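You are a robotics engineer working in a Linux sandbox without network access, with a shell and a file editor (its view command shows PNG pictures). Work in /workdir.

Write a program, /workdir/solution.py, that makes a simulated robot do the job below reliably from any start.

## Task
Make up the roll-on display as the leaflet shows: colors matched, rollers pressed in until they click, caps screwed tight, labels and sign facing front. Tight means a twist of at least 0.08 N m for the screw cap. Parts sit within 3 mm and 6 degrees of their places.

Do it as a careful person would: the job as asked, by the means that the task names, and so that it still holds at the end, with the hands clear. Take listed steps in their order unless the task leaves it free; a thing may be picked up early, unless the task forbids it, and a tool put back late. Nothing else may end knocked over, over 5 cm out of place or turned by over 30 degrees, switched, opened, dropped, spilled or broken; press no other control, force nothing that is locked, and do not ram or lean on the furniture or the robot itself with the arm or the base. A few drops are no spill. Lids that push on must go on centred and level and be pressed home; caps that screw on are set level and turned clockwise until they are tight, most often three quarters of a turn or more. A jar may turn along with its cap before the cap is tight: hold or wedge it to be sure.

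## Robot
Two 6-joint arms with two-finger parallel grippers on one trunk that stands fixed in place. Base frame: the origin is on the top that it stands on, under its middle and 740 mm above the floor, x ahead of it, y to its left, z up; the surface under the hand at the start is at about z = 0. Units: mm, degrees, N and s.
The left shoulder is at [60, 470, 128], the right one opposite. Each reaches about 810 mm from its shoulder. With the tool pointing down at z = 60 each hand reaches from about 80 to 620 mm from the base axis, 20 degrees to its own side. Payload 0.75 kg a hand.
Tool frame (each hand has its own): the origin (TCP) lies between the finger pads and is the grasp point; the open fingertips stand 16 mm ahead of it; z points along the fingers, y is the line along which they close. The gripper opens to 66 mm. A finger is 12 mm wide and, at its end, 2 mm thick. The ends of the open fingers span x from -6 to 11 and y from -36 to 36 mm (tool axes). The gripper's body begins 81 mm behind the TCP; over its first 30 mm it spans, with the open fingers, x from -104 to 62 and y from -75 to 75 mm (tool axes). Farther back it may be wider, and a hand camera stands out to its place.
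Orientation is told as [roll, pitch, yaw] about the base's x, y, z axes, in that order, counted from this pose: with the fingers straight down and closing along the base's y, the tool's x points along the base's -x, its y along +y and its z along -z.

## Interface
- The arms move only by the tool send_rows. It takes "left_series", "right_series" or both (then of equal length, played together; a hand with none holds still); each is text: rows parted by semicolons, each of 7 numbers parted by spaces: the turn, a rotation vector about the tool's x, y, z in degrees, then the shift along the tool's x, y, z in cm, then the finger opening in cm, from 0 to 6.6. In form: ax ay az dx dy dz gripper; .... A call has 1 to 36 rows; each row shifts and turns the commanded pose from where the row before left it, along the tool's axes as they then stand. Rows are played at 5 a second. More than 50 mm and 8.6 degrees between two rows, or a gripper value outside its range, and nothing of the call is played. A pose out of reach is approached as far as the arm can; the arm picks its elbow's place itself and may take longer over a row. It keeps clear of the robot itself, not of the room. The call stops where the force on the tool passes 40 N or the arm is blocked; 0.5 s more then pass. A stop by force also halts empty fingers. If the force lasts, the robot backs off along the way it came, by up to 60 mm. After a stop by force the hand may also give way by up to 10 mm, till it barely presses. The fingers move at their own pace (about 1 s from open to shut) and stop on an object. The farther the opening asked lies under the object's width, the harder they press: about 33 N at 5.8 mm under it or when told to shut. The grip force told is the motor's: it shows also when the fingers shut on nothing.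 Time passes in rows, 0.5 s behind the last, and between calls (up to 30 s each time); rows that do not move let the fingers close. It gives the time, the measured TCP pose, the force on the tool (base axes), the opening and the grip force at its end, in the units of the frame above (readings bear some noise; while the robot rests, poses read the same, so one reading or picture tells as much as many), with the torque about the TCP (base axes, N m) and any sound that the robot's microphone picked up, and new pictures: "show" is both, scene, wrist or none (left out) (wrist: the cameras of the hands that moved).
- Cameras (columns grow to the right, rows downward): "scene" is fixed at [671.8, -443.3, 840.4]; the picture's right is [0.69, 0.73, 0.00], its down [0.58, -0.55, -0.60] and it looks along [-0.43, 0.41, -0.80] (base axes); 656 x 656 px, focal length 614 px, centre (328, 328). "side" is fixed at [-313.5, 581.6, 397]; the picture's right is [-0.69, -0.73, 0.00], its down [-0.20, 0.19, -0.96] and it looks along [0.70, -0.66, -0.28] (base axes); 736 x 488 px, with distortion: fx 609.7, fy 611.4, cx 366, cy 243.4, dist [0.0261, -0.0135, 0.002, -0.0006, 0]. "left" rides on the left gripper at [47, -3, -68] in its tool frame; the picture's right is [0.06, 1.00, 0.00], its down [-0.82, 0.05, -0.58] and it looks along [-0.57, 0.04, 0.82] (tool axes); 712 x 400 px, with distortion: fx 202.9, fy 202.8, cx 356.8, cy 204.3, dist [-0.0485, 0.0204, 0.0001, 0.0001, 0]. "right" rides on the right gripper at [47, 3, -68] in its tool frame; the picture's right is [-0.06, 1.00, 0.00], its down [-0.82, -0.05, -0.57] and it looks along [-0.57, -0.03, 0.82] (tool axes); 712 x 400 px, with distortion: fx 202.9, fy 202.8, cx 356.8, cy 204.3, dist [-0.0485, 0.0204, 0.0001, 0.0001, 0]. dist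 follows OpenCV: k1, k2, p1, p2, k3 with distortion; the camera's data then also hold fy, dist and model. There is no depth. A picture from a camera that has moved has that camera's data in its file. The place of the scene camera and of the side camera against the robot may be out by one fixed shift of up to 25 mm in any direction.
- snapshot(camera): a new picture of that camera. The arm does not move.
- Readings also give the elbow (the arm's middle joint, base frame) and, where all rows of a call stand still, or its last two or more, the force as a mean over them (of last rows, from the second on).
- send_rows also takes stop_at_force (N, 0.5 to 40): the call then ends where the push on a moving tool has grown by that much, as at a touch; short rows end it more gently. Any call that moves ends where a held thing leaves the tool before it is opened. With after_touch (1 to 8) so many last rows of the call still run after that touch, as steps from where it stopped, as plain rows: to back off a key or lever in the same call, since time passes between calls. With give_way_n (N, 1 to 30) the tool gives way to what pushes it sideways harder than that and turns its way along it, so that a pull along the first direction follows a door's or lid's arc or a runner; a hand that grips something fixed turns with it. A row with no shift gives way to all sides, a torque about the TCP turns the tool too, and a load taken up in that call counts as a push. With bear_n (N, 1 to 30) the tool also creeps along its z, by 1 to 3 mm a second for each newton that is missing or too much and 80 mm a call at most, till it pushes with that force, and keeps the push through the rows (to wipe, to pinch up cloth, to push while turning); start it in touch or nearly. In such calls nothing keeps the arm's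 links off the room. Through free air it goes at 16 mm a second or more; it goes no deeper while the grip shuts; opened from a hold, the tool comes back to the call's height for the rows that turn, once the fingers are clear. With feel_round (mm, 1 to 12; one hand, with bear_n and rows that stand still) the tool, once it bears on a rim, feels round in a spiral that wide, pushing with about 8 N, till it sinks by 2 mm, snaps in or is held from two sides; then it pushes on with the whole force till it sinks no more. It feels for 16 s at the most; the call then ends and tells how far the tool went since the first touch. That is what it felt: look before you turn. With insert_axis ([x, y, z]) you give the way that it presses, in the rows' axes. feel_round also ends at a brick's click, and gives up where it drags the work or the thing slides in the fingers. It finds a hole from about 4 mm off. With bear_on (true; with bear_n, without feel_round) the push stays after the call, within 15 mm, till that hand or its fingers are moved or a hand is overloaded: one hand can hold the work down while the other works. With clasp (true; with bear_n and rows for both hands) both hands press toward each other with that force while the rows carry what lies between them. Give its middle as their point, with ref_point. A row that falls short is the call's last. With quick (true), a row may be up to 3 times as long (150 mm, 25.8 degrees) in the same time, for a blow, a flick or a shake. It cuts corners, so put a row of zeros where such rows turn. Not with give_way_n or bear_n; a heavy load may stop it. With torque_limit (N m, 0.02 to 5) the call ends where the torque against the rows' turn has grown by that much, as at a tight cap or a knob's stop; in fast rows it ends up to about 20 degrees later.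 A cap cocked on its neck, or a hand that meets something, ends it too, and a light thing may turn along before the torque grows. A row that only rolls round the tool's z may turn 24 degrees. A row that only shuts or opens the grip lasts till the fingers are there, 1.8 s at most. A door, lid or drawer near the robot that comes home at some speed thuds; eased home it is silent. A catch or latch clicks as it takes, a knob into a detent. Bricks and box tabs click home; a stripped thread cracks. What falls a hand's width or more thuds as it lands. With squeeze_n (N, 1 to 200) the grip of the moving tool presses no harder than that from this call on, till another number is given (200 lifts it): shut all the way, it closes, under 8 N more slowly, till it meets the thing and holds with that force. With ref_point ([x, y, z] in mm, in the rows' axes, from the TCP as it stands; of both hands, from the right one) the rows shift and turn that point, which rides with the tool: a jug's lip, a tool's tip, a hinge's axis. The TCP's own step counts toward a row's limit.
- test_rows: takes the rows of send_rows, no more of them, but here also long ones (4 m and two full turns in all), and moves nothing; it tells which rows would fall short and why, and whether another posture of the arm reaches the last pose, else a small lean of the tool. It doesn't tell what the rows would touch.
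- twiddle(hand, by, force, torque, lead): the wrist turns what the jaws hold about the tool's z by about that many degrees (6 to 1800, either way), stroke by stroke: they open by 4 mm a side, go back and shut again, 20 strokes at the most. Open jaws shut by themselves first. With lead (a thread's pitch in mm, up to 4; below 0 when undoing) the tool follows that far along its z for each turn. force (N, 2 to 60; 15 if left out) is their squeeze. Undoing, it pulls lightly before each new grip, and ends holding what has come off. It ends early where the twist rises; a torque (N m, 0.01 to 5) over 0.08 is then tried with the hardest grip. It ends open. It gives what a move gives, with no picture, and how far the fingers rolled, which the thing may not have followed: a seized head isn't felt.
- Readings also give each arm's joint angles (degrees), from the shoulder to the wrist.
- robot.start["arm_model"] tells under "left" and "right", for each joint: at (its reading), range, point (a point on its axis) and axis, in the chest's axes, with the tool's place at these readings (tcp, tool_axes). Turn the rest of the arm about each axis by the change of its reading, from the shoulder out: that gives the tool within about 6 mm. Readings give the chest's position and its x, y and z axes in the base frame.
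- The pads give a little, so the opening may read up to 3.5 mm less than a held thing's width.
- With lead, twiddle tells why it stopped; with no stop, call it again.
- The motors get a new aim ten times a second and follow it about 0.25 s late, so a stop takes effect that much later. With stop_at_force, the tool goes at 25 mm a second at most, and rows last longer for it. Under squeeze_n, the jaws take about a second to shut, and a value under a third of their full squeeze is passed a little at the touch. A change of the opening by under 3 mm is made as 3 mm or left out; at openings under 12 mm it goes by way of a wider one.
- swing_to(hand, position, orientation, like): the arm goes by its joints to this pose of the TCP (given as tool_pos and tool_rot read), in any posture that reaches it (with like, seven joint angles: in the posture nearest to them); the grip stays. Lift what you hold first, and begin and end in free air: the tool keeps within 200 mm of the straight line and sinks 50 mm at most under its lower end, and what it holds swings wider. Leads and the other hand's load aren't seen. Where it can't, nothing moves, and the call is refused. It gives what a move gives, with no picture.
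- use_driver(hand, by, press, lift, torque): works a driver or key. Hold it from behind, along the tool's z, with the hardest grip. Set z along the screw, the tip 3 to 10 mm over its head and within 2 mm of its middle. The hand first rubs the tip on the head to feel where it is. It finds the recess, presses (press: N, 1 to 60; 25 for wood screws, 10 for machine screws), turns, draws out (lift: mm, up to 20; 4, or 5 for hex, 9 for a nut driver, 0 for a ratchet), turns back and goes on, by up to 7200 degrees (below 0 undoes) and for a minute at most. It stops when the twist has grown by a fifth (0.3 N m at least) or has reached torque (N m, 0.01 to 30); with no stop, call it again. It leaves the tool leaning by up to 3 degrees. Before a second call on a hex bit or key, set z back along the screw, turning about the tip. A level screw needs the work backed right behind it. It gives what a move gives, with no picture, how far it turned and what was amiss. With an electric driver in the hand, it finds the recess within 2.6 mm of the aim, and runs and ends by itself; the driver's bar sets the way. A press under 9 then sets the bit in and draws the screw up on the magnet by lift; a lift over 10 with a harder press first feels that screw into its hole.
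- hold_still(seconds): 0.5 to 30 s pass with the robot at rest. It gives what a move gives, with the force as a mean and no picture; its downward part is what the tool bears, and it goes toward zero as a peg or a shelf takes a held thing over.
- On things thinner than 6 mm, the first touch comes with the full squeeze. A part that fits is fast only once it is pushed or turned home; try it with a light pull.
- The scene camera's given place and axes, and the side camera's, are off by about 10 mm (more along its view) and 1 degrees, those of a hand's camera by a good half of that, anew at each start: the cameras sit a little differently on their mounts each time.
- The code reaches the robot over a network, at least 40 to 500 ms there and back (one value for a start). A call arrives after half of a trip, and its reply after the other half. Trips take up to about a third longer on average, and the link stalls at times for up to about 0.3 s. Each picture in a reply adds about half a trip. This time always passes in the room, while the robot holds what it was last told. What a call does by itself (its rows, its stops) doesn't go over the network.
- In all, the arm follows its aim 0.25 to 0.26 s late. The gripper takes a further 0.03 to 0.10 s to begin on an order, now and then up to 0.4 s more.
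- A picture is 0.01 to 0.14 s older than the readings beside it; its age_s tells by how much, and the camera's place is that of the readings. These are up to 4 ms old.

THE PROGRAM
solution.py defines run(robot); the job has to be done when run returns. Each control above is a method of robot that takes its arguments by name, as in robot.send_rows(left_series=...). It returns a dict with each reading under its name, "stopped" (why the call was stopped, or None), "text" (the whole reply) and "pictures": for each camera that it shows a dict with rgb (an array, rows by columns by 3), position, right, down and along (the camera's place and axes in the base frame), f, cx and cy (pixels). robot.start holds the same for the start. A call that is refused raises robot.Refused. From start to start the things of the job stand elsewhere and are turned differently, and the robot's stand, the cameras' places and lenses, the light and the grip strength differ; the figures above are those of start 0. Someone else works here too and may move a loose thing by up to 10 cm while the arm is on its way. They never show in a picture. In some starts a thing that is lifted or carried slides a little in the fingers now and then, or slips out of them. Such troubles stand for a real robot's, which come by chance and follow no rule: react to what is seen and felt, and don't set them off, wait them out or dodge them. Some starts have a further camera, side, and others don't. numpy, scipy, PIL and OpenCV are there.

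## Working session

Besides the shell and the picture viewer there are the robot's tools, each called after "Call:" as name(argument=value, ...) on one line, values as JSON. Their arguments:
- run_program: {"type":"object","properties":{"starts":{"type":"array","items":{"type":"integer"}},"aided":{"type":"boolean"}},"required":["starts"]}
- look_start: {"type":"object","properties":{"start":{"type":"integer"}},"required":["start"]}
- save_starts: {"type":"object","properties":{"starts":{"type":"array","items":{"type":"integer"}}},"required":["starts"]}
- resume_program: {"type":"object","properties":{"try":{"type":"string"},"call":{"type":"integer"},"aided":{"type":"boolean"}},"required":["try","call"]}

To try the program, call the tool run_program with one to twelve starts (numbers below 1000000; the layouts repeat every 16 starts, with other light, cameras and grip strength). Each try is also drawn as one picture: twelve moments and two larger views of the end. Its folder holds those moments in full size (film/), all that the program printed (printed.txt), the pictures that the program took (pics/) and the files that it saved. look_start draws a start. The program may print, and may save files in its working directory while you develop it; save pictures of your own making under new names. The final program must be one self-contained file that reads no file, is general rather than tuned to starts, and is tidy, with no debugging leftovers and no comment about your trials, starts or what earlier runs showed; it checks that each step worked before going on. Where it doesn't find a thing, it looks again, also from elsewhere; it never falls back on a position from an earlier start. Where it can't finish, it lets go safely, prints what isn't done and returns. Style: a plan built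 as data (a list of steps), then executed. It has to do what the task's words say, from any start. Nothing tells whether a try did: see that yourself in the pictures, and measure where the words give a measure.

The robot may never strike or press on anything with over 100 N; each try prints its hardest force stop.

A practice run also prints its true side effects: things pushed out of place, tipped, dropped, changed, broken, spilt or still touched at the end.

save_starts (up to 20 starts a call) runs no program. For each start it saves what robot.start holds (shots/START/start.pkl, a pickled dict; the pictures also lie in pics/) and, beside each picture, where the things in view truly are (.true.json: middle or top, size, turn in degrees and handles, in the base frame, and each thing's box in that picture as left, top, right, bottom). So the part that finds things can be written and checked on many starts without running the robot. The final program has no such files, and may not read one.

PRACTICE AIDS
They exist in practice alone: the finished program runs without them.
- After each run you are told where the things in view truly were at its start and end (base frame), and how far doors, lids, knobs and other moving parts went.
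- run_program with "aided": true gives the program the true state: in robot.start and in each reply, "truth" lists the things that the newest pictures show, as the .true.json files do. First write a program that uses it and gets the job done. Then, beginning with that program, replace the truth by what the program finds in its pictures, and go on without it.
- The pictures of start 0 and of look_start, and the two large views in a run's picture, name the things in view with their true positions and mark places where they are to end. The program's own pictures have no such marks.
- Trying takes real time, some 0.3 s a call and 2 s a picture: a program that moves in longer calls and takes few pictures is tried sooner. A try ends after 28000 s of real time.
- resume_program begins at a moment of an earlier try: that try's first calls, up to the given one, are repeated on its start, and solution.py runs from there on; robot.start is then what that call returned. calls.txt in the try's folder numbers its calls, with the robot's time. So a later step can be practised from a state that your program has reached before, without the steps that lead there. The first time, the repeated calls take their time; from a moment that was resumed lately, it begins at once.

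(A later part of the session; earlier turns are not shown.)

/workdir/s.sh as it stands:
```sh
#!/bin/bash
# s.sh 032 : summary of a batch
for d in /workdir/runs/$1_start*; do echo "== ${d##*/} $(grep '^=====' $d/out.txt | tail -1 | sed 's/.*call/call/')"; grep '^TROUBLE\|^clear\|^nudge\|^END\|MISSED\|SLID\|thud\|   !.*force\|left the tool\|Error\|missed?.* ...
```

Call:
run_program(starts=[25,26,27,28,32,33,34,35,36,37,38,39])

```text
start 25: the program ran to its end; ended at 2098 s after 1179 calls; force stops 0; side effects: none; picture: runs/038_start25/film.png
truly, at the start (base frame, mm): lavender oil bottle middle [368.0, 170.0, 38.0], turned 71.0 degrees; rose oil bottle middle [531.0, 152.0, 38.0], turned -140.0 degrees; orange oil bottle middle [275.0, 135.0, 38.0], turned 63.0 degrees; lemon oil bottle middle [498.0, 296.0, 38.0], turned -148.0 degrees; mint oil bottle middle [460.0, 424.0, 38.0], turned -20.0 degrees; juniper oil bottle middle [301.0, 271.0, 38.0], turned 112.0 degrees; wooden sign middle [524.0, -414.0, 76.0], turned -65.0 degrees; roller plug middle [202.0, 185.0, 9.0], turned 148.0 degrees; screw cap middle [247.0, -269.0, 17.0], turned -85.0 degrees; roller plug middle [396.0, 62.0, 22.0], turned 177.0 degrees; screw cap middle [218.0, -466.0, 17.0], turned -103.0 degrees; roller plug middle [476.0, 21.0, 9.0], turned 47.0 degrees; screw cap middle [309.0, -297.0, 14.0], turned 23.0 degrees; roller plug middle [340.0, -150.0, 9.0], turned -87.0 degrees; screw cap middle [414.0, -398.0, 14.0], turned 101.0 degrees; roller plug middle [183.0, -159.0, 9.0], turned 32.0 degrees
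truly, at the end (base frame, mm): lavender oil bottle middle [400.0, 65.0, 46.0], turned -93.0 degrees; rose oil bottle middle [400.0, 7.0, 46.0], turned -93.0 degrees; orange oil bottle middle [400.0, -51.0, 46.0], turned -91.0 degrees; lemon oil bottle middle [400.0, -109.0, 46.0], turned -92.0 degrees; mint oil bottle middle [400.0, -167.0, 46.0], turned -91.0 degrees; juniper oil bottle middle [400.0, -225.0, 46.0], turned -92.0 degrees; wooden sign middle [444.0, -79.0, 78.0], turned -90.0 degrees; roller plug middle [400.0, 65.0, 89.0], turned 123.0 degrees; screw cap middle [400.0, 65.0, 90.0], turned -118.0 degrees; screw cap middle [400.0, 7.0, 90.0], turned -77.0 degrees; roller plug middle [400.0, -51.0, 89.0], turned -51.0 degrees; screw cap middle [400.0, -51.0, 90.0], turned -17.0 degrees; roller plug middle [400.0, -109.0, 89.0], turned -160.0 degrees; screw cap middle [400.0, -109.0, 90.0], turned -17.0 degrees; roller plug middle [400.0, -167.0, 89.0], turned -144.0 degrees; screw cap middle [400.0, -167.0, 90.0], turned 92.0 degrees
The display is made up.

start 26: the program ran to its end; ended at 2240 s after 1240 calls; force stops 0; side effects: none; picture: runs/038_start26/film.png
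truly, at the start (base frame, mm): lavender oil bottle middle [416.0, 400.0, 38.0], turned -110.0 degrees; rose oil bottle middle [148.0, -22.0, 38.0], turned -158.0 degrees; orange oil bottle middle [100.0, 146.0, 38.0], turned 156.0 degrees; lemon oil bottle middle [151.0, 291.0, 38.0], turned 79.0 degrees; mint oil bottle middle [282.0, 250.0, 38.0], turned 93.0 degrees; juniper oil bottle middle [215.0, 420.0, 38.0], turned 75.0 degrees; wooden sign middle [464.0, -355.0, 76.0], turned -84.0 degrees; roller plug middle [459.0, 185.0, 9.0], turned -29.0 degrees; screw cap middle [366.0, -396.0, 17.0], turned -118.0 degrees; roller plug middle [277.0, 90.0, 9.0], turned 140.0 degrees; screw cap middle [250.0, -467.0, 17.0], turned -89.0 degrees; roller plug middle [114.0, -167.0, 9.0], turned -36.0 degrees; screw cap middle [207.0, -242.0, 14.0], turned -111.0 degrees; roller plug middle [286.0, 201.0, 9.0], turned 135.0 degrees; screw cap middle [285.0, -386.0, 17.0], turned -81.0 degrees; roller plug middle [141.0, 43.0, 9.0], turned -81.0 degrees
truly, at the end (base frame, mm): lavender oil bottle middle [350.0, 115.0, 46.0], turned -92.0 degrees; rose oil bottle middle [350.0, 57.0, 46.0], turned -92.0 degrees; orange oil bottle middle [350.0, -1.0, 46.0], turned -93.0 degrees; lemon oil bottle middle [350.0, -59.0, 46.0], turned -93.0 degrees; mint oil bottle middle [350.0, -116.0, 46.0], turned -90.0 degrees; juniper oil bottle middle [350.0, -175.0, 46.0], turned -91.0 degrees; wooden sign middle [395.0, -29.0, 78.0], turned -90.0 degrees; roller plug middle [350.0, 115.0, 89.0], turned 128.0 degrees; screw cap middle [350.0, 115.0, 90.0], turned 45.0 degrees; roller plug middle [350.0, 57.0, 89.0], turned 159.0 degrees; screw cap middle [350.0, 57.0, 90.0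], turned 29.0 degrees; roller plug middle [350.0, -1.0, 89.0], turned -143.0 degrees; screw cap middle [350.0, -1.0, 90.0], turned -17.0 degrees; screw cap middle [350.0, -59.0, 90.0], turned 141.0 degrees; screw cap middle [350.0, -116.0, 90.0], turned 75.0 degrees; roller plug middle [350.0, -175.0, 89.0], turned -123.0 degrees
The display is made up.

start 27: the program ran to its end; ended at 2109 s after 1174 calls; force stops 0; side effects: none; picture: runs/038_start27/film.png
truly, at the start (base frame, mm): lavender oil bottle middle [289.0, 206.0, 38.0], turned -11.0 degrees; rose oil bottle middle [120.0, 318.0, 38.0], turned 109.0 degrees; orange oil bottle middle [72.0, 64.0, 38.0], turned 137.0 degrees; lemon oil bottle middle [313.0, 298.0, 38.0], turned -41.0 degrees; mint oil bottle middle [413.0, 268.0, 38.0], turned 39.0 degrees; juniper oil bottle middle [221.0, 204.0, 38.0], turned 108.0 degrees; wooden sign middle [476.0, -413.0, 76.0], turned -97.0 degrees; roller plug middle [277.0, 156.0, 9.0], turned 103.0 degrees; screw cap middle [379.0, -416.0, 17.0], turned -82.0 degrees; roller plug middle [193.0, -78.0, 9.0], turned 133.0 degrees; screw cap middle [208.0, -406.0, 14.0], turned 167.0 degrees; roller plug middle [360.0, 134.0, 9.0], turned 105.0 degrees; screw cap middle [198.0, -217.0, 17.0], turned -80.0 degrees; roller plug middle [524.0, 261.0, 9.0], turned -99.0 degrees; screw cap middle [385.0, -484.0, 14.0], turned 86.0 degrees; roller plug middle [513.0, 62.0, 9.0], turned -57.0 degrees
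truly, at the end (base frame, mm): lavender oil bottle middle [400.0, 65.0, 46.0], turned -91.0 degrees; rose oil bottle middle [400.0, 7.0, 46.0], turned -92.0 degrees; orange oil bottle middle [400.0, -51.0, 46.0], turned -92.0 degrees; lemon oil bottle middle [400.0, -109.0, 46.0], turned -92.0 degrees; mint oil bottle middle [400.0, -167.0, 46.0], turned -91.0 degrees; juniper oil bottle middle [400.0, -225.0, 46.0], turned -91.0 degrees; wooden sign middle [445.0, -79.0, 78.0], turned -90.0 degrees; screw cap middle [400.0, 65.0, 90.0], turned -143.0 degrees; roller plug middle [400.0, 7.0, 89.0], turned -164.0 degrees; screw cap middle [400.0, 7.0, 90.0], turned -17.0 degrees; roller plug middle [400.0, -51.0, 89.0], turned 121.0 degrees; screw cap middle [400.0, -51.0, 90.0], turned 112.0 degrees; roller plug middle [400.0, -109.0, 89.0], turned 145.0 degrees; screw cap middle [400.0, -109.0, 90.0], turned -1.0 degrees; roller plug middle [400.0, -167.0, 89.0], turned 179.0 degrees; screw cap middle [400.0, -167.0, 90.0], turned 132.0 degrees
The display is made up.

start 28: the program ran to its end; ended at 2241 s after 1224 calls; force stops 0; side effects: none; picture: runs/038_start28/film.png
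truly, at the start (base frame, mm): lavender oil bottle middle [204.0, 365.0, 38.0], turned -112.0 degrees; rose oil bottle middle [441.0, 210.0, 38.0], turned -92.0 degrees; orange oil bottle middle [511.0, 253.0, 38.0], turned -8.0 degrees; lemon oil bottle middle [368.0, 368.0, 38.0], turned 45.0 degrees; mint oil bottle middle [279.0, 479.0, 38.0], turned -180.0 degrees; juniper oil bottle middle [345.0, 458.0, 38.0], turned -2.0 degrees; wooden sign middle [453.0, -320.0, 76.0], turned -91.0 degrees; roller plug middle [328.0, 33.0, 9.0], turned 158.0 degrees; screw cap middle [325.0, -366.0, 17.0], turned -83.0 degrees; roller plug middle [378.0, 162.0, 9.0], turned -130.0 degrees; screw cap middle [185.0, -423.0, 17.0], turned -65.0 degrees; roller plug middle [304.0, -213.0, 9.0], turned -177.0 degrees; screw cap middle [186.0, -256.0, 14.0], turned -47.0 degrees; roller plug middle [324.0, 220.0, 9.0], turned -136.0 degrees; screw cap middle [268.0, -319.0, 17.0], turned -74.0 degrees; roller plug middle [565.0, 170.0, 9.0], turned 45.0 degrees
truly, at the end (base frame, mm): lavender oil bottle middle [400.0, 115.0, 46.0], turned -91.0 degrees; rose oil bottle middle [400.0, 57.0, 46.0], turned -92.0 degrees; orange oil bottle middle [400.0, -1.0, 46.0], turned -92.0 degrees; lemon oil bottle middle [400.0, -59.0, 46.0], turned -92.0 degrees; mint oil bottle middle [400.0, -117.0, 46.0], turned -91.0 degrees; juniper oil bottle middle [400.0, -175.0, 46.0], turned -92.0 degrees; wooden sign middle [445.0, -29.0, 78.0], turned -90.0 degrees; roller plug middle [400.0, 115.0, 89.0], turned 149.0 degrees; screw cap middle [400.0, 115.0, 90.0], turned 51.0 degrees; roller plug middle [400.0, 57.0, 89.0], turned -125.0 degrees; screw cap middle [400.0, 57.0, 90.0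], turned -67.0 degrees; roller plug middle [400.0, -1.0, 89.0], turned -147.0 degrees; screw cap middle [400.0, -1.0, 90.0], turned -17.0 degrees; roller plug middle [400.0, -59.0, 89.0], turned 147.0 degrees; screw cap middle [400.0, -59.0, 90.0], turned 119.0 degrees; roller plug middle [400.0, -117.0, 89.0], turned 177.0 degrees
The display is made up.

start 32: the program ran to its end; ended at 1987 s after 1123 calls; force stops 0; side effects: none; picture: runs/038_start32/film.png
truly, at the start (base frame, mm): lavender oil bottle middle [389.0, 362.0, 38.0], turned -126.0 degrees; rose oil bottle middle [455.0, 13.0, 38.0], turned -28.0 degrees; orange oil bottle middle [214.0, 190.0, 38.0], turned 60.0 degrees; lemon oil bottle middle [252.0, 262.0, 38.0], turned 94.0 degrees; mint oil bottle middle [318.0, 281.0, 38.0], turned -136.0 degrees; juniper oil bottle middle [498.0, 329.0, 38.0], turned 65.0 degrees; wooden sign middle [431.0, -367.0, 76.0], turned -83.0 degrees; roller plug middle [92.0, -247.0, 9.0], turned 52.0 degrees; screw cap middle [344.0, -364.0, 17.0], turned -128.0 degrees; roller plug middle [279.0, -177.0, 9.0], turned -29.0 degrees; screw cap middle [142.0, -363.0, 17.0], turned -100.0 degrees; roller plug middle [388.0, 196.0, 9.0], turned -7.0 degrees; screw cap middle [249.0, -263.0, 17.0], turned -86.0 degrees; roller plug middle [463.0, 144.0, 9.0], turned -138.0 degrees; screw cap middle [307.0, -447.0, 17.0], turned -125.0 degrees; roller plug middle [457.0, -81.0, 9.0], turned 33.0 degrees
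truly, at the end (base frame, mm): lavender oil bottle middle [350.0, 115.0, 46.0], turned -92.0 degrees; rose oil bottle middle [350.0, 57.0, 46.0], turned -93.0 degrees; orange oil bottle middle [350.0, -1.0, 46.0], turned -93.0 degrees; lemon oil bottle middle [350.0, -59.0, 46.0], turned -93.0 degrees; mint oil bottle middle [350.0, -117.0, 46.0], turned -90.0 degrees; juniper oil bottle middle [350.0, -175.0, 46.0], turned -91.0 degrees; wooden sign middle [395.0, -29.0, 78.0], turned -90.0 degrees; roller plug middle [350.0, 115.0, 89.0], turned -159.0 degrees; screw cap middle [350.0, 115.0, 90.0], turned 157.0 degrees; roller plug middle [350.0, 57.0, 89.0], turned -160.0 degrees; screw cap middle [350.0, 57.0, 90.0], turned -42.0 degrees; roller plug middle [350.0, -1.0, 89.0], turned 146.0 degrees; screw cap middle [350.0, -1.0, 90.0], turned -139.0 degrees; roller plug middle [350.0, -59.0, 89.0], turned 164.0 degrees; screw cap middle [350.0, -59.0, 90.0], turned 142.0 degrees; roller plug middle [350.0, -117.0, 89.0], turned -106.0 degrees
The display is made up.

start 33: the program ran to its end; ended at 1988 s after 1118 calls; force stops 0; side effects: none; picture: runs/038_start33/film.png
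truly, at the start (base frame, mm): lavender oil bottle middle [146.0, 16.0, 38.0], turned -143.0 degrees; rose oil bottle middle [161.0, -52.0, 38.0], turned 178.0 degrees; orange oil bottle middle [513.0, 311.0, 38.0], turned -150.0 degrees; lemon oil bottle middle [289.0, 254.0, 38.0], turned -146.0 degrees; mint oil bottle middle [353.0, 264.0, 38.0], turned 153.0 degrees; juniper oil bottle middle [289.0, 396.0, 38.0], turned 120.0 degrees; wooden sign middle [521.0, -329.0, 76.0], turned -101.0 degrees; roller plug middle [423.0, 195.0, 9.0], turned -91.0 degrees; screw cap middle [180.0, -251.0, 17.0], turned -101.0 degrees; roller plug middle [428.0, -269.0, 9.0], turned -7.0 degrees; screw cap middle [173.0, -314.0, 17.0], turned -107.0 degrees; roller plug middle [448.0, -167.0, 9.0], turned 113.0 degrees; screw cap middle [229.0, -283.0, 14.0], turned 91.0 degrees; roller plug middle [329.0, 205.0, 9.0], turned 165.0 degrees; screw cap middle [201.0, -418.0, 17.0], turned -102.0 degrees; roller plug middle [295.0, 150.0, 9.0], turned -179.0 degrees
truly, at the end (base frame, mm): lavender oil bottle middle [350.0, 115.0, 46.0], turned -92.0 degrees; rose oil bottle middle [350.0, 57.0, 46.0], turned -92.0 degrees; orange oil bottle middle [350.0, -1.0, 46.0], turned -93.0 degrees; lemon oil bottle middle [350.0, -59.0, 46.0], turned -92.0 degrees; mint oil bottle middle [350.0, -117.0, 46.0], turned -93.0 degrees; juniper oil bottle middle [350.0, -174.0, 46.0], turned -90.0 degrees; wooden sign middle [395.0, -29.0, 78.0], turned -90.0 degrees; screw cap middle [350.0, 115.0, 90.0], turned -178.0 degrees; roller plug middle [350.0, 57.0, 89.0], turned -176.0 degrees; screw cap middle [350.0, 57.0, 90.0], turned -48.0 degrees; screw cap middle [350.0, -1.0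, 90.0], turned -16.0 degrees; screw cap middle [350.0, -59.0, 90.0], turned 96.0 degrees; roller plug middle [350.0, -117.0, 89.0], turned 158.0 degrees; screw cap middle [350.0, -117.0, 90.0], turned 22.0 degrees; roller plug middle [350.0, -174.0, 89.0], turned -141.0 degrees; screw cap middle [350.0, -174.0, 90.0], turned 67.0 degrees
The display is made up.

start 34: the program ran to its end; ended at 2032 s after 1281 calls; force stops 0; side effects: none; picture: runs/038_start34/film.png
truly, at the start (base frame, mm): lavender oil bottle middle [283.0, 273.0, 38.0], turned 107.0 degrees; rose oil bottle middle [96.0, 13.0, 38.0], turned -15.0 degrees; orange oil bottle middle [453.0, 391.0, 38.0], turned -5.0 degrees; lemon oil bottle middle [204.0, 216.0, 38.0], turned 102.0 degrees; mint oil bottle middle [220.0, 340.0, 38.0], turned 48.0 degrees; juniper oil bottle middle [245.0, 401.0, 38.0], turned -84.0 degrees; wooden sign middle [423.0, -364.0, 76.0], turned -79.0 degrees; roller plug middle [112.0, -96.0, 9.0], turned -37.0 degrees; screw cap middle [340.0, -379.0, 17.0], turned -97.0 degrees; roller plug middle [383.0, -468.0, 9.0], turned -34.0 degrees; screw cap middle [220.0, -452.0, 17.0], turned -99.0 degrees; roller plug middle [443.0, -32.0, 9.0], turned -41.0 degrees; screw cap middle [112.0, -241.0, 17.0], turned -100.0 degrees; roller plug middle [425.0, 212.0, 9.0], turned 154.0 degrees; screw cap middle [271.0, -467.0, 17.0], turned -67.0 degrees; roller plug middle [160.0, -56.0, 9.0], turned 105.0 degrees
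truly, at the end (base frame, mm): lavender oil bottle middle [350.0, 115.0, 46.0], turned -93.0 degrees; rose oil bottle middle [350.0, 57.0, 46.0], turned -93.0 degrees; orange oil bottle middle [350.0, -1.0, 46.0], turned -93.0 degrees; lemon oil bottle middle [350.0, -59.0, 46.0], turned -91.0 degrees; mint oil bottle middle [350.0, -117.0, 46.0], turned -92.0 degrees; juniper oil bottle middle [350.0, -175.0, 46.0], turned -92.0 degrees; wooden sign middle [395.0, -29.0, 78.0], turned -90.0 degrees; roller plug middle [350.0, 115.0, 89.0], turned 142.0 degrees; screw cap middle [350.0, 115.0, 90.0], turned 163.0 degrees; screw cap middle [350.0, 57.0, 90.0], turned 2.0 degrees; roller plug middle [350.0, -1.0, 89.0], turned -178.0 degrees; screw cap middle [350.0, -1.0, 90.0], turned -58.0 degrees; roller plug middle [350.0, -59.0, 89.0], turned 141.0 degrees; screw cap middle [350.0, -59.0, 90.0], turned 158.0 degrees; roller plug middle [350.0, -117.0, 89.0], turned -153.0 degrees; screw cap middle [350.0, -117.0, 90.0], turned 13.0 degrees
The display is made up.

start 35: the program ran to its end; ended at 2342 s after 1242 calls; force stops 0; side effects: none; picture: runs/038_start35/film.png
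truly, at the start (base frame, mm): lavender oil bottle middle [137.0, 1.0, 38.0], turned 15.0 degrees; rose oil bottle middle [483.0, 165.0, 38.0], turned -24.0 degrees; orange oil bottle middle [428.0, 215.0, 38.0], turned -106.0 degrees; lemon oil bottle middle [493.0, 96.0, 38.0], turned -73.0 degrees; mint oil bottle middle [139.0, 137.0, 38.0], turned -99.0 degrees; juniper oil bottle middle [95.0, 229.0, 38.0], turned -100.0 degrees; wooden sign middle [451.0, -341.0, 76.0], turned -94.0 degrees; roller plug middle [162.0, -76.0, 9.0], turned -64.0 degrees; screw cap middle [327.0, -303.0, 17.0], turned -91.0 degrees; roller plug middle [562.0, -331.0, 9.0], turned 1.0 degrees; screw cap middle [209.0, -483.0, 14.0], turned 71.0 degrees; roller plug middle [495.0, -3.0, 9.0], turned -46.0 degrees; screw cap middle [206.0, -246.0, 14.0], turned 46.0 degrees; roller plug middle [331.0, -138.0, 9.0], turned 4.0 degrees; screw cap middle [386.0, -508.0, 17.0], turned -58.0 degrees; roller plug middle [427.0, 136.0, 9.0], turned 58.0 degrees
truly, at the end (base frame, mm): lavender oil bottle middle [400.0, 65.0, 46.0], turned -93.0 degrees; rose oil bottle middle [400.0, 7.0, 46.0], turned -91.0 degrees; orange oil bottle middle [400.0, -51.0, 46.0], turned -91.0 degrees; lemon oil bottle middle [400.0, -109.0, 46.0], turned -90.0 degrees; mint oil bottle middle [400.0, -167.0, 46.0], turned -90.0 degrees; juniper oil bottle middle [400.0, -225.0, 46.0], turned -92.0 degrees; wooden sign middle [445.0, -79.0, 78.0], turned -90.0 degrees; roller plug middle [400.0, 65.0, 89.0], turned 140.0 degrees; screw cap middle [400.0, 65.0, 90.0], turned 176.0 degrees; roller plug middle [400.0, 7.0, 89.0], turned 157.0 degrees; screw cap middle [400.0, 7.0, 90.0], turned -1.0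 degrees; roller plug middle [400.0, -51.0, 89.0], turned 163.0 degrees; screw cap middle [400.0, -51.0, 90.0], turned 15.0 degrees; roller plug middle [400.0, -109.0, 89.0], turned -159.0 degrees; screw cap middle [400.0, -109.0, 90.0], turned 167.0 degrees; roller plug middle [400.0, -167.0, 89.0], turned -68.0 degrees
The display is made up.

start 36: the program ran to its end; ended at 2222 s after 1127 calls; force stops 0; side effects: none; picture: runs/038_start36/film.png
truly, at the start (base frame, mm): lavender oil bottle middle [315.0, 280.0, 38.0], turned 109.0 degrees; rose oil bottle middle [98.0, -91.0, 38.0], turned 149.0 degrees; orange oil bottle middle [388.0, -105.0, 38.0], turned 3.0 degrees; lemon oil bottle middle [161.0, 305.0, 38.0], turned -116.0 degrees; mint oil bottle middle [147.0, 226.0, 38.0], turned -155.0 degrees; juniper oil bottle middle [237.0, 321.0, 38.0], turned 92.0 degrees; wooden sign middle [359.0, -338.0, 76.0], turned -129.0 degrees; roller plug middle [248.0, -122.0, 9.0], turned 84.0 degrees; screw cap middle [381.0, -448.0, 17.0], turned -109.0 degrees; roller plug middle [246.0, -69.0, 9.0], turned -135.0 degrees; screw cap middle [212.0, -527.0, 17.0], turned -116.0 degrees; roller plug middle [191.0, 143.0, 9.0], turned -140.0 degrees; screw cap middle [157.0, -342.0, 14.0], turned 155.0 degrees; roller plug middle [31.0, 248.0, 9.0], turned 7.0 degrees; screw cap middle [304.0, -502.0, 17.0], turned -124.0 degrees; roller plug middle [90.0, 62.0, 9.0], turned 26.0 degrees
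truly, at the end (base frame, mm): lavender oil bottle middle [300.0, 65.0, 46.0], turned -91.0 degrees; rose oil bottle middle [300.0, 7.0, 46.0], turned -93.0 degrees; orange oil bottle middle [300.0, -51.0, 46.0], turned -93.0 degrees; lemon oil bottle middle [299.0, -109.0, 46.0], turned -90.0 degrees; mint oil bottle middle [300.0, -167.0, 46.0], turned -92.0 degrees; juniper oil bottle middle [300.0, -225.0, 46.0], turned -91.0 degrees; wooden sign middle [345.0, -80.0, 78.0], turned -90.0 degrees; roller plug middle [300.0, 65.0, 89.0], turned 123.0 degrees; screw cap middle [300.0, 65.0, 90.0], turned -34.0 degrees; roller plug middle [300.0, 7.0, 89.0], turned -13.0 degrees; screw cap middle [300.0, 7.0, 90.0], turned 15.0 degrees; roller plug middle [300.0, -51.0, 89.0], turned 155.0 degrees; screw cap middle [300.0, -51.0, 90.0], turned -1.0 degrees; roller plug middle [299.0, -109.0, 89.0], turned 133.0 degrees; screw cap middle [299.0, -109.0, 90.0], turned 165.0 degrees; roller plug middle [300.0, -167.0, 89.0], turned -160.0 degrees
The display is made up.

start 37: the program ran to its end; ended at 2039 s after 1237 calls; force stops 0; side effects: none; picture: runs/038_start37/film.png
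truly, at the start (base frame, mm): lavender oil bottle middle [204.0, 78.0, 38.0], turned -11.0 degrees; rose oil bottle middle [203.0, 229.0, 38.0], turned 74.0 degrees; orange oil bottle middle [428.0, 121.0, 38.0], turned -172.0 degrees; lemon oil bottle middle [492.0, 172.0, 38.0], turned -51.0 degrees; mint oil bottle middle [408.0, 229.0, 38.0], turned -115.0 degrees; juniper oil bottle middle [188.0, 171.0, 38.0], turned -7.0 degrees; wooden sign middle [442.0, -399.0, 76.0], turned -115.0 degrees; roller plug middle [296.0, 245.0, 9.0], turned 155.0 degrees; screw cap middle [232.0, -387.0, 17.0], turned -84.0 degrees; roller plug middle [495.0, -227.0, 9.0], turned -176.0 degrees; screw cap middle [196.0, -439.0, 14.0], turned -72.0 degrees; roller plug middle [326.0, -193.0, 9.0], turned -47.0 degrees; screw cap middle [205.0, -267.0, 17.0], turned -72.0 degrees; roller plug middle [334.0, 91.0, 9.0], turned 164.0 degrees; screw cap middle [373.0, -499.0, 17.0], turned -84.0 degrees; roller plug middle [159.0, -316.0, 9.0], turned 152.0 degrees
truly, at the end (base frame, mm): lavender oil bottle middle [400.0, 65.0, 46.0], turned -93.0 degrees; rose oil bottle middle [400.0, 7.0, 46.0], turned -93.0 degrees; orange oil bottle middle [400.0, -51.0, 46.0], turned -93.0 degrees; lemon oil bottle middle [400.0, -109.0, 46.0], turned -91.0 degrees; mint oil bottle middle [400.0, -167.0, 46.0], turned -90.0 degrees; juniper oil bottle middle [400.0, -224.0, 46.0], turned -90.0 degrees; wooden sign middle [445.0, -79.0, 78.0], turned -90.0 degrees; roller plug middle [400.0, 65.0, 89.0], turned 143.0 degrees; screw cap middle [400.0, 65.0, 90.0], turned -15.0 degrees; roller plug middle [400.0, 7.0, 89.0], turned -178.0 degrees; screw cap middle [400.0, 7.0, 90.0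], turned -33.0 degrees; roller plug middle [400.0, -51.0, 89.0], turned -158.0 degrees; screw cap middle [400.0, -51.0, 90.0], turned 16.0 degrees; roller plug middle [400.0, -109.0, 89.0], turned 145.0 degrees; screw cap middle [400.0, -109.0, 90.0], turned -84.0 degrees; roller plug middle [400.0, -167.0, 89.0], turned -49.0 degrees
The display is made up.

start 38: the program ran to its end; ended at 1856 s after 1135 calls; force stops 0; side effects: none; picture: runs/038_start38/film.png
truly, at the start (base frame, mm): lavender oil bottle middle [395.0, 352.0, 38.0], turned -33.0 degrees; rose oil bottle middle [229.0, 310.0, 38.0], turned 103.0 degrees; orange oil bottle middle [134.0, 109.0, 38.0], turned 178.0 degrees; lemon oil bottle middle [330.0, 222.0, 38.0], turned 132.0 degrees; mint oil bottle middle [208.0, 228.0, 38.0], turned 71.0 degrees; juniper oil bottle middle [470.0, 251.0, 38.0], turned -48.0 degrees; wooden sign middle [488.0, -346.0, 76.0], turned -67.0 degrees; roller plug middle [430.0, -53.0, 9.0], turned -117.0 degrees; screw cap middle [345.0, -359.0, 17.0], turned -57.0 degrees; roller plug middle [118.0, -64.0, 9.0], turned -82.0 degrees; screw cap middle [349.0, -493.0, 17.0], turned -64.0 degrees; roller plug middle [296.0, -132.0, 9.0], turned -138.0 degrees; screw cap middle [254.0, -235.0, 17.0], turned -62.0 degrees; roller plug middle [265.0, -37.0, 9.0], turned -26.0 degrees; screw cap middle [402.0, -317.0, 17.0], turned -123.0 degrees; roller plug middle [382.0, -265.0, 9.0], turned -75.0 degrees
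truly, at the end (base frame, mm): lavender oil bottle middle [350.0, 115.0, 46.0], turned -91.0 degrees; rose oil bottle middle [350.0, 57.0, 46.0], turned -92.0 degrees; orange oil bottle middle [350.0, -1.0, 46.0], turned -93.0 degrees; lemon oil bottle middle [350.0, -59.0, 46.0], turned -92.0 degrees; mint oil bottle middle [350.0, -117.0, 46.0], turned -91.0 degrees; juniper oil bottle middle [350.0, -175.0, 46.0], turned -92.0 degrees; wooden sign middle [395.0, -29.0, 78.0], turned -90.0 degrees; screw cap middle [350.0, 115.0, 90.0], turned 93.0 degrees; roller plug middle [350.0, 57.0, 89.0], turned 158.0 degrees; screw cap middle [350.0, 57.0, 90.0], turned 174.0 degrees; roller plug middle [350.0, -1.0, 89.0], turned 121.0 degrees; screw cap middle [350.0, -1.0, 90.0], turned 131.0 degrees; roller plug middle [350.0, -59.0, 89.0], turned -160.0 degrees; screw cap middle [350.0, -59.0, 90.0], turned -65.0 degrees; roller plug middle [350.0, -117.0, 89.0], turned -164.0 degrees; screw cap middle [350.0, -117.0, 90.0], turned 83.0 degrees
The display is made up.

start 39: the program ran to its end; ended at 2167 s after 1437 calls; force stops 0; side effects: none; picture: runs/038_start39/film.png
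truly, at the start (base frame, mm): lavender oil bottle middle [330.0, -80.0, 38.0], turned 103.0 degrees; rose oil bottle middle [471.0, 169.0, 38.0], turned -56.0 degrees; orange oil bottle middle [549.0, 172.0, 38.0], turned 124.0 degrees; lemon oil bottle middle [528.0, 40.0, 38.0], turned 18.0 degrees; mint oil bottle middle [337.0, 19.0, 38.0], turned 53.0 degrees; juniper oil bottle middle [227.0, 340.0, 38.0], turned 102.0 degrees; wooden sign middle [487.0, -402.0, 76.0], turned -73.0 degrees; roller plug middle [192.0, -22.0, 9.0], turned 167.0 degrees; screw cap middle [345.0, -401.0, 17.0], turned -76.0 degrees; roller plug middle [323.0, -226.0, 9.0], turned 167.0 degrees; screw cap middle [197.0, -450.0, 17.0], turned -73.0 degrees; roller plug middle [496.0, -14.0, 9.0], turned -57.0 degrees; screw cap middle [308.0, -310.0, 14.0], turned 59.0 degrees; roller plug middle [325.0, 198.0, 9.0], turned -145.0 degrees; screw cap middle [268.0, -501.0, 14.0], turned -64.0 degrees; roller plug middle [333.0, -132.0, 9.0], turned -178.0 degrees
truly, at the end (base frame, mm): lavender oil bottle middle [400.0, 65.0, 46.0], turned -92.0 degrees; rose oil bottle middle [400.0, 7.0, 46.0], turned -93.0 degrees; orange oil bottle middle [400.0, -51.0, 46.0], turned -92.0 degrees; lemon oil bottle middle [400.0, -109.0, 46.0], turned -91.0 degrees; mint oil bottle middle [400.0, -167.0, 46.0], turned -92.0 degrees; juniper oil bottle middle [400.0, -225.0, 46.0], turned -90.0 degrees; wooden sign middle [487.0, -402.0, 76.0], turned -73.0 degrees; roller plug middle [400.0, 65.0, 89.0], turned 142.0 degrees; screw cap middle [400.0, 65.0, 90.0], turned 72.0 degrees; roller plug middle [400.0, 7.0, 89.0], turned -145.0 degrees; screw cap middle [400.0, 7.0, 90.0],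 turned 30.0 degrees; roller plug middle [400.0, -51.0, 89.0], turned -132.0 degrees; screw cap middle [400.0, -51.0, 90.0], turned -18.0 degrees; roller plug middle [400.0, -109.0, 89.0], turned -32.0 degrees; screw cap middle [400.0, -109.0, 90.0], turned 14.0 degrees; screw cap middle [400.0, -167.0, 90.0], turned 88.0 degrees
Not done: screw on the juniper cap; stand the sign in its slot
```

```bash
cd /workdir; ./s.sh 038 150 | grep -v 'END \[\]'
```

```text
== 038_start25 call 1174 wall 1331
1 clear? rose plug inf
1  SLID
1 clear? orange plug inf
1 nudge orange plug left 0.4 [1. 0.3 0. ] [ 0.1 -0.2 -1. ] [472.4 13.1 30.4]
== 038_start26 call 1235 wall 1340
1 clear? juniper plug inf
1 nudge juniper plug left -1.0 [-0.5 -0.9 0. ] [ 0.4 -0.3 -0.9] [ 303.2 -121.4 24.8]
1 TROUBLE stand the lavender bottle in its pocket | the lavender bottle has left its place
1  SLID
2  MISSED the hole lavender bottle
== 038_start27 call 1169 wall 1374
1  MISSED the hole lemon cap
== 038_start28 call 1219 wall 1391
1 clear? rose plug inf
1 nudge rose plug left 1.9 [-0.9 0.5 0. ] [ 0. -0.3 -1. ] [400.8 159.7 24.9]
1 missed? juniper plug True
1 TROUBLE move the rose plug out of the way | something nearby has been moved
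1 TROUBLE press in the lavender roller | the left arm falls short
1  SLID
== 038_start32 call 1118 wall 1293
1  MISSED the hole mint bottle
1  MISSED the hole juniper bottle
1 nudge juniper plug left 1.3 [0.7 0.7 0. ] [-0.2 -0.2 -0.9] [425.7 91.5 24.8]
1 missed? juniper plug True
1 missed? orange cap True
1 TROUBLE screw on the orange cap | the orange cap has left its place
== 038_start33 call 1113 wall 1270
1  SLID
== 038_start34 call 1276 wall 1325
3  SLID
1 TROUBLE stand the lavender bottle in its pocket | the lavender bottle does not face front
1 TROUBLE press in the lavender roller | the left arm falls short
1  MISSED the hole rose plug
== 038_start35 call 1237 wall 1489
1 clear? orange plug inf
3  SLID
1  MISSED the hole lavender plug
== 038_start36 call 1122 wall 1363
1 clear? rose plug 5.7
2  SLID
== 038_start37 call 1232 wall 1355
2  MISSED the hole lavender bottle
5  SLID
1 TROUBLE stand the mint bottle in its pocket | the mint bottle has left its place
1 TROUBLE stand the mint bottle in its pocket | the mint bottle is not seen in the fingers
1  MISSED the hole orange cap
== 038_start38 call 1130 wall 1236
1 clear? lavender plug inf
2  MISSED the hole lavender bottle
1  SLID
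== 038_start39 call 1080 wall 1167
1 missed? lemon plug True
1 TROUBLE press in the lemon roller | the lemon plug has left its place
1 TROUBLE screw on the juniper cap | the right arm falls short
51 TROUBLE in recovery the right arm refuses: it found no way there; nothing moved
7 TROUBLE screw on the juniper cap | there is no place to look from
8 TROUBLE stand the sign in its slot | the right arm refuses: it found no way there; nothing moved
1 END ['screw on the juniper cap', 'stand the sign in its slot']
```

View /workdir/runs/038_start39/film.png

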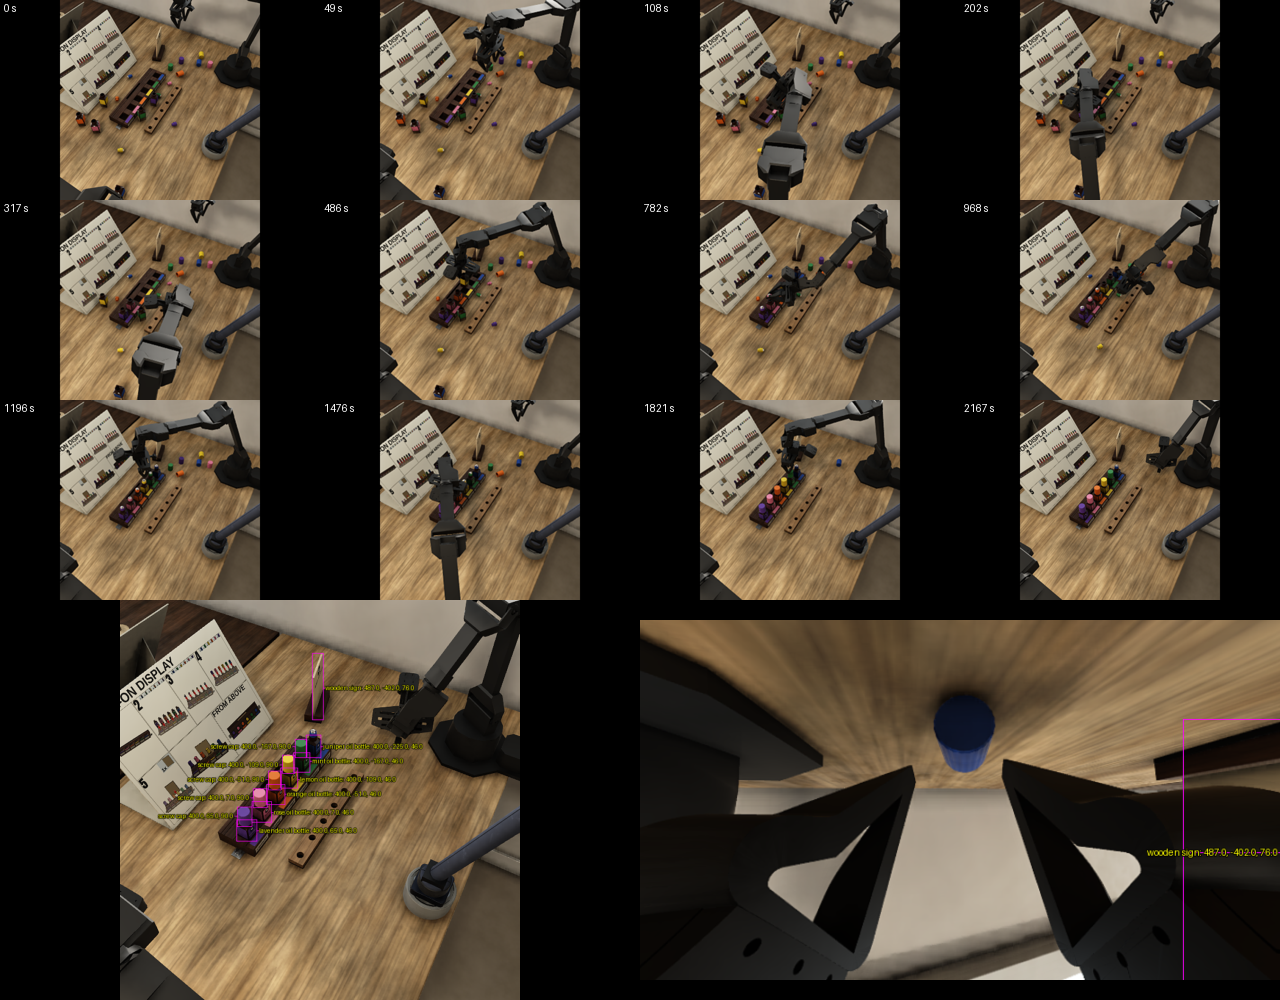

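```bash
cd /workdir && grep -B10 -A3 'TROUBLE.*falls short' runs/038_start39/out.txt | sed 's/np.float64//g; s/array//g; s/np\.//g; s/  */ /g' | cut -c1-900; sed -n 1081,1100p runs/038_start39/log.txt | cut -c1-200; sed -n 1084,1096p runs/038_start39/calls.txt | cut -c1-300; for r in 038_start28 038_start34 037_start16 037_start19; do grep -B3 'TROUBLE.*falls short' runs/$r/out.txt | grep '!\|plan' | cut -c1-700; done
```

```text
 pic 195 call 1087
 refit juniper cap 30 0.85
 hover end 2.6
 hover [-0. -0. 2.3] [-1. 1.2 0.5]
 ! 1088 send_rows {'right hand out of reach, approached as far as the arm can': "row 3 (row 3: the arm would meet the robot's body; short by 6.0 mm and 1.0 degrees)"} None
 pic 196 call 1096
 refit juniper cap 8 0.78
 hover [ 0. 0. -1.1] [-0.2 0. -0.1]
 ! 1105 send_rows {'right hand out of reach, approached as far as the arm can': "row 3 (row 3: the arm would meet the robot's body; short by 7.0 mm and 0.0 degrees)"} None
 ! 1108 send_rows {'right hand out of reach, approached as far as the arm can': "row 2 (row 2: the arm would meet the robot's body; short by 12.0 mm and 0.0 degrees)"} None
TROUBLE screw on the juniper cap | the right arm falls short
TROUBLE in recovery the right arm refuses: it found no way there; nothing moved
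TROUBLE in recovery the right arm refuses: it found no way there; nothing moved
TROUBLE in recovery the right arm refuses: it found no way there; nothing moved
1081 send_rows right 1875.4 rows 15 [259.4, -442.8, 152.1] [2.6, 4.5, -40.1] F [3.3, 0.3, 0.2] o 66.0 0.0
1082 send_rows right 1876.3 rows 1 [258.9, -442.7, 152.0] [2.6, 4.7, -40.3] F [3.0, 0.7, 0.1] o 66.0 0.0
1083 send_rows right 1880.0 rows 13 [258.7, -365.8, 128.8] [-2.3, -27.7, -99.4] F [-1.0, -1.7, -1.8] o 66.0 0.1
1084 send_rows right 1880.9 rows 1 [259.0, -365.6, 128.8] [-2.2, -27.8, -99.4] F [-1.5, -2.0, -1.8] o 66.0 0.0
1085 send_rows right 1882.6 rows 1 [259.2, -364.7, 128.9] [-1.9, -28.0, -99.5] F [-1.1, -1.4, 0.2] o 46.9 0.0
1086 send_rows right 1884.5 rows 6 [242.5, -428.9, 57.3] [-2.7, -47.6, -70.9] F [1.1, 0.0, 2.2] o 46.9 0.1
1087 send_rows right 1885.4 rows 1 [242.7, -429.2, 56.4] [-2.6, -47.9, -70.7] F [-0.6, -0.3, 2.4] o 46.9 0.0
1088 send_rows right 1886.8 rows 3 [240.9, -428.9, 40.5] [-2.3, -47.9, -69.4] F [0.9, 1.0, 2.6] o 46.9 0.0
1089 send_rows right 1887.7 rows 1 [240.8, -429.0, 40.2] [-2.4, -47.9, -69.3] F [0.0, 0.1, 2.0] o 46.9 0.1
1090 send_rows right 1888.6 rows 1 [241.1, -429.1, 39.3] [-2.4, -47.9, -69.1] F [0.5, 0.8, 2.0] o 46.9 0.0
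1091 send_rows right 1889.5 rows 1 [241.0, -429.2, 39.2] [-2.4, -47.9, -69.0] F [-0.1, 1.3, 2.4] o 46.9 0.0
1092 send_rows right 1890.3 rows 1 [241.5, -429.3, 39.2] [-2.3, -48.0, -69.0] F [0.8, 0.5, 1.9] o 46.9 0.0
1093 send_rows right 1891.2 rows 1 [241.4, -429.4, 39.1] [-2.3, -48.1, -68.9] F [-0.1, 0.5, 1.0] o 46.9 0.1
1094 send_rows right 1892.2 rows 1 [241.2, -429.6, 39.0] [-2.4, -48.1, -68.9] F [0.5, 0.8, 2.4] o 46.9 0.0
1095 send_rows right 1893.0 rows 1 [241.0, -429.6, 39.2] [-2.4, -48.1, -68.8] F [0.1, -0.1, 1.1] o 46.9 0.1
1096 send_rows right 1894.0 rows 1 [240.9, -429.7, 39.1] [-2.4, -48.1, -68.8] F [0.7, 0.4, 2.1] o 46.9 0.1
1097 send_rows right 1895.2 rows 2 [241.2, -429.1, 34.5] [-2.7, -48.4, -69.6] F [-1.5, -1.4, 1.4] o 46.9 0.0
1098 send_rows right 1896.1 rows 1 [241.5, -430.2, 33.8] [-2.4, -48.3, -70.3] F [-0.2, 0.4, 1.3] o 46.9 0.0
1099 send_rows right 1897.0 rows 1 [241.4, -430.3, 33.6] [-2.4, -48.3, -70.3] F [0.2, 1.0, 1.5] o 46.9 0.1
1100 send_rows right 1898.0 rows 1 [241.5, -429.8, 33.0] [-2.4, -48.1, -70.2] F [1.3, 1.0, 2.1] o 46.9 0.1
1084 1880.9 s send_rows
1085 1882.6 s send_rows
1086 1884.5 s send_rows
1087 1885.4 s send_rows
1088 1886.8 s send_rows
1089 1887.7 s send_rows
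1090 1888.6 s send_rows
1091 1889.5 s send_rows
1092 1890.3 s send_rows
1093 1891.2 s send_rows
1094 1892.2 s send_rows
1095 1893.0 s send_rows
1096 1894.0 s send_rows
   ! 401 send_rows {'left hand out of reach, approached as far as the arm can': "row 16 (row 16: the arm can't take that pose from this posture; short by 5.0 mm and 3.0 degrees)"} None
   ! 450 send_rows {'left hand out of reach, approached as far as the arm can': "row 7 (row 7: the arm can't take that pose from this posture; short by 10.0 mm and 5.0 degrees)"} None
plan rose cap right direct 3.79 grip 8 tilts [-30, -30] [351.7  58.7  72. ]
   ! 868 send_rows {'right hand out of reach, approached as far as the arm can': "row 13 (row 13: the arm would meet the robot's body; short by 5.0 mm and 6.0 degrees)"} None
   ! 1020 send_rows {'right hand out of reach, approached as far as the arm can': "row 15 (row 15: the arm can't take that pose from this posture; short by 5.0 mm and 2.0 degrees)"} None
```

```bash
cd /workdir && sed -n 1101,1118p runs/038_start39/log.txt | cut -c1-200; grep -n 'plan juniper cap' runs/038_start39/out.txt; ls runs/038_start39/state*| tail -30 | tr '\n' ' '; grep -h 'out of reach' runs/03[3-8]*/out.txt | grep -o "the arm[^;]*; short by [0-9.]* mm" | sed 's/short by.*//' | sort | uniq -c; grep -c "robot's body" runs/03[78]*/out.txt | tr '\n' ' '; ls k*.py probeS.pkl; head -30 k7.py
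```

```text
1101 send_rows right 1898.8 rows 1 [241.0, -429.8, 32.4] [-2.5, -48.2, -70.1] F [0.8, 0.6, 1.5] o 46.9 0.0
1102 send_rows right 1899.7 rows 1 [240.7, -429.4, 32.0] [-2.6, -48.3, -69.9] F [-1.2, -1.1, 0.9] o 46.9 0.0
1103 send_rows right 1900.7 rows 1 [241.2, -429.1, 31.9] [-2.5, -48.2, -70.0] F [-0.3, -0.2, 1.7] o 46.9 0.1
1104 send_rows right 1901.6 rows 1 [241.2, -428.1, 31.3] [-2.2, -48.3, -69.9] F [0.1, 0.0, 0.9] o 46.9 0.0
1105 send_rows right 1902.9 rows 3 [241.2, -428.6, 28.8] [-2.2, -48.1, -69.9] F [0.6, 1.0, 1.1] o 46.9 0.0
1106 send_rows right 1904.0 rows 2 [240.2, -429.2, 29.2] [-2.2, -48.1, -70.2] F [0.3, 1.2, 1.0] o 46.9 0.0
1107 send_rows right 1905.1 rows 2 [240.5, -429.4, 28.9] [-2.3, -48.1, -70.0] F [0.7, 1.5, 1.9] o 46.9 0.0
1108 send_rows right 1906.2 rows 2 [238.6, -431.9, 34.9] [-3.7, -48.7, -68.8] F [1.7, 1.8, -1.9] o 46.9 0.0
1109 hold_still right 1907.4 rows 1 [238.5, -432.0, 35.0] [-3.7, -48.7, -68.9] F [1.5, 1.2, -2.0] o 46.9 0.0
1110 hold_still right 1908.6 rows 1 [238.5, -432.0, 35.1] [-3.7, -48.7, -68.9] F [0.5, 1.4, -2.4] o 46.9 0.0
1112 hold_still right 1910.0 rows 1 [238.5, -432.1, 35.2] [-3.7, -48.7, -68.9] F [0.3, 0.4, -2.6] o 46.9 0.1
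1114 hold_still right 1911.4 rows 1 [238.4, -432.1, 35.3] [-3.7, -48.7, -68.9] F [0.1, -0.3, -2.3] o 46.9 0.1
1124 hold_still right 1920.9 rows 1 [238.5, -432.5, 35.8] [-3.5, -48.7, -69.0] F [0.8, 1.6, -2.0] o 46.9 0.0
1125 hold_still right 1922.1 rows 1 [238.5, -432.5, 35.9] [-3.5, -48.7, -69.1] F [0.7, 0.7, -2.4] o 46.9 0.0
1127 hold_still right 1923.5 rows 1 [238.5, -432.5, 35.9] [-3.5, -48.7, -69.1] F [0.4, 0.2, -2.4] o 46.9 0.0
1129 hold_still right 1924.8 rows 1 [238.5, -432.5, 36.0] [-3.5, -48.7, -69.1] F [0.7, 0.4, -1.1] o 46.9 0.2
1139 hold_still right 1935.2 rows 1 [238.6, -432.0, 36.6] [-3.4, -48.7, -69.2] F [0.2, 1.1, -1.8] o 46.9 0.1
1140 hold_still right 1936.4 rows 1 [238.6, -432.0, 36.6] [-3.4, -48.6, -69.2] F [0.1, 0.1, -0.2] o 46.9 0.1
868:plan juniper cap right direct 4.1 grip 7 tilts [50, -40] [ 394.6 -223.9   72. ]
runs/038_start39/state_1019.pkl runs/038_start39/state_104.pkl runs/038_start39/state_1080.pkl runs/038_start39/state_146.pkl runs/038_start39/state_207.pkl runs/038_start39/state_283.pkl runs/038_start39/state_317.pkl runs/038_start39/state_378.pkl runs/038_start39/state_428.pkl runs/038_start39/state_480.pkl runs/038_start39/state_534.pkl runs/038_start39/state_602.pkl runs/038_start39/state_652.pkl runs/038_start39/state_70.pkl runs/038_start39/state_708.pkl runs/038_start39/state_781.pkl runs/038_start39/state_865.pkl runs/038_start39/state_949.pkl       1 the arm can': "row 13 (row 13: the arm would meet the robot's body; 
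      1 the arm can': "row 15 (row 15: the arm can't take that pose from this posture; 
      1 the arm can': "row 16 (row 16: the arm can't take that pose from this posture; 
      1 the arm can': "row 17 (row 17: the arm can't take that pose from this posture; 
      2 the arm can': "row 2 (row 2: the arm would meet the robot's body; 
      1 the arm can': "row 23 (row 23: the arm can't take that pose from this posture; 
      3 the arm can': "row 3 (row 3: the arm would meet the robot's body; 
      1 the arm can': "row 7 (row 7: the arm can't take that pose from this posture; 
runs/037_start16/out.txt:1 runs/037_start17/out.txt:0 runs/037_start18/out.txt:0 runs/037_start19/out.txt:0 runs/037_start20/out.txt:0 runs/037_start21/out.txt:0 runs/037_start22/out.txt:0 runs/037_start23/out.txt:0 runs/037_start24/out.txt:0 runs/037_start29/out.txt:0 runs/037_start30/out.txt:0 runs/037_start31/out.txt:0 runs/038_start25/out.txt:0 runs/038_start26/out.txt:0 runs/038_start27/out.txt:0 runs/038_start28/out.txt:0 runs/038_start32/out.txt:0 runs/038_start33/out.txt:0 runs/038_start34/out.txt:0 runs/038_start35/out.txt:0 runs/038_start36/out.txt:0 runs/038_start37/out.txt:0 runs/038_start38/out.txt:0 runs/038_start39/out.txt:3 k1.py
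k2.py
k3.py
k4.py
k5.py
k6.py
k7.py
kin0.py
probeS.pkl
from kin0 import *
import pickle,glob
np.set_printoptions(precision=3,suppress=True,linewidth=200)
for f in ['runs/007_start0/fr.pkl','runs/007_start6/fr.pkl']:
  for hh in('left','right'):
    d=[x for x in pickle.load(open(f,'rb')) if x[0]==hh]
    U=[];Tq=[];Gs=[];S=[];kind=[];FF=[];JJ=[];qp=None;M=[]
    for h,k,dq,qc,q,r in d:
        J=jac(h,q); F=np.array(r.get(h+'_mean force',r[h+'_force'])); FF.append(F); JJ.append(J)
        Fr=frames(h,q); A=np.array([x[:3,:3]@a for x,a in zip(Fr,AX)]); P=np.array([x[:3,3] for x in Fr])
        lever=lambda p:np.cross(p-P[:6],[0,0,-1])
        g=.3*(lever(P[2])*A).sum(1)*[1,1,0,0,0,0]+.25*(lever(P[4])*A).sum(1)*[1,1,1,1,0,0]+.45*(lever(P[5])*A).sum(1)
        U.append(np.degrees(qc-q));Gs.append(g/300);S.append(np.degrees(dq)*np.ones(6));kind.append(k=='move'); M.append(np.degrees(q-qp) if qp is not None else np.zeros(6)); qp=q
    U,Gs,S,kind,M=map(np.array,(U,Gs,S,kind,M))
    print(f,hh,len(d))
    for j in range(6):
        ok=kind&(abs(M[:,j])>.8)&(M[:,j]*S[:,j]>0); s=np.sign(M[ok,j]); g=Gs[ok,j]
        X=np.c_[np.ones(len(s)),g,s,s*abs(g)]; c=np.linalg.solve(X.T@X+np.diag([.01,.05,.01,.05]),X.T@U[ok,j])
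        print(j,ok.sum(),'g range',g.min().round(2),g.max().round(2),c,'res',(X@c-U[ok,j]).std().round(3))
```

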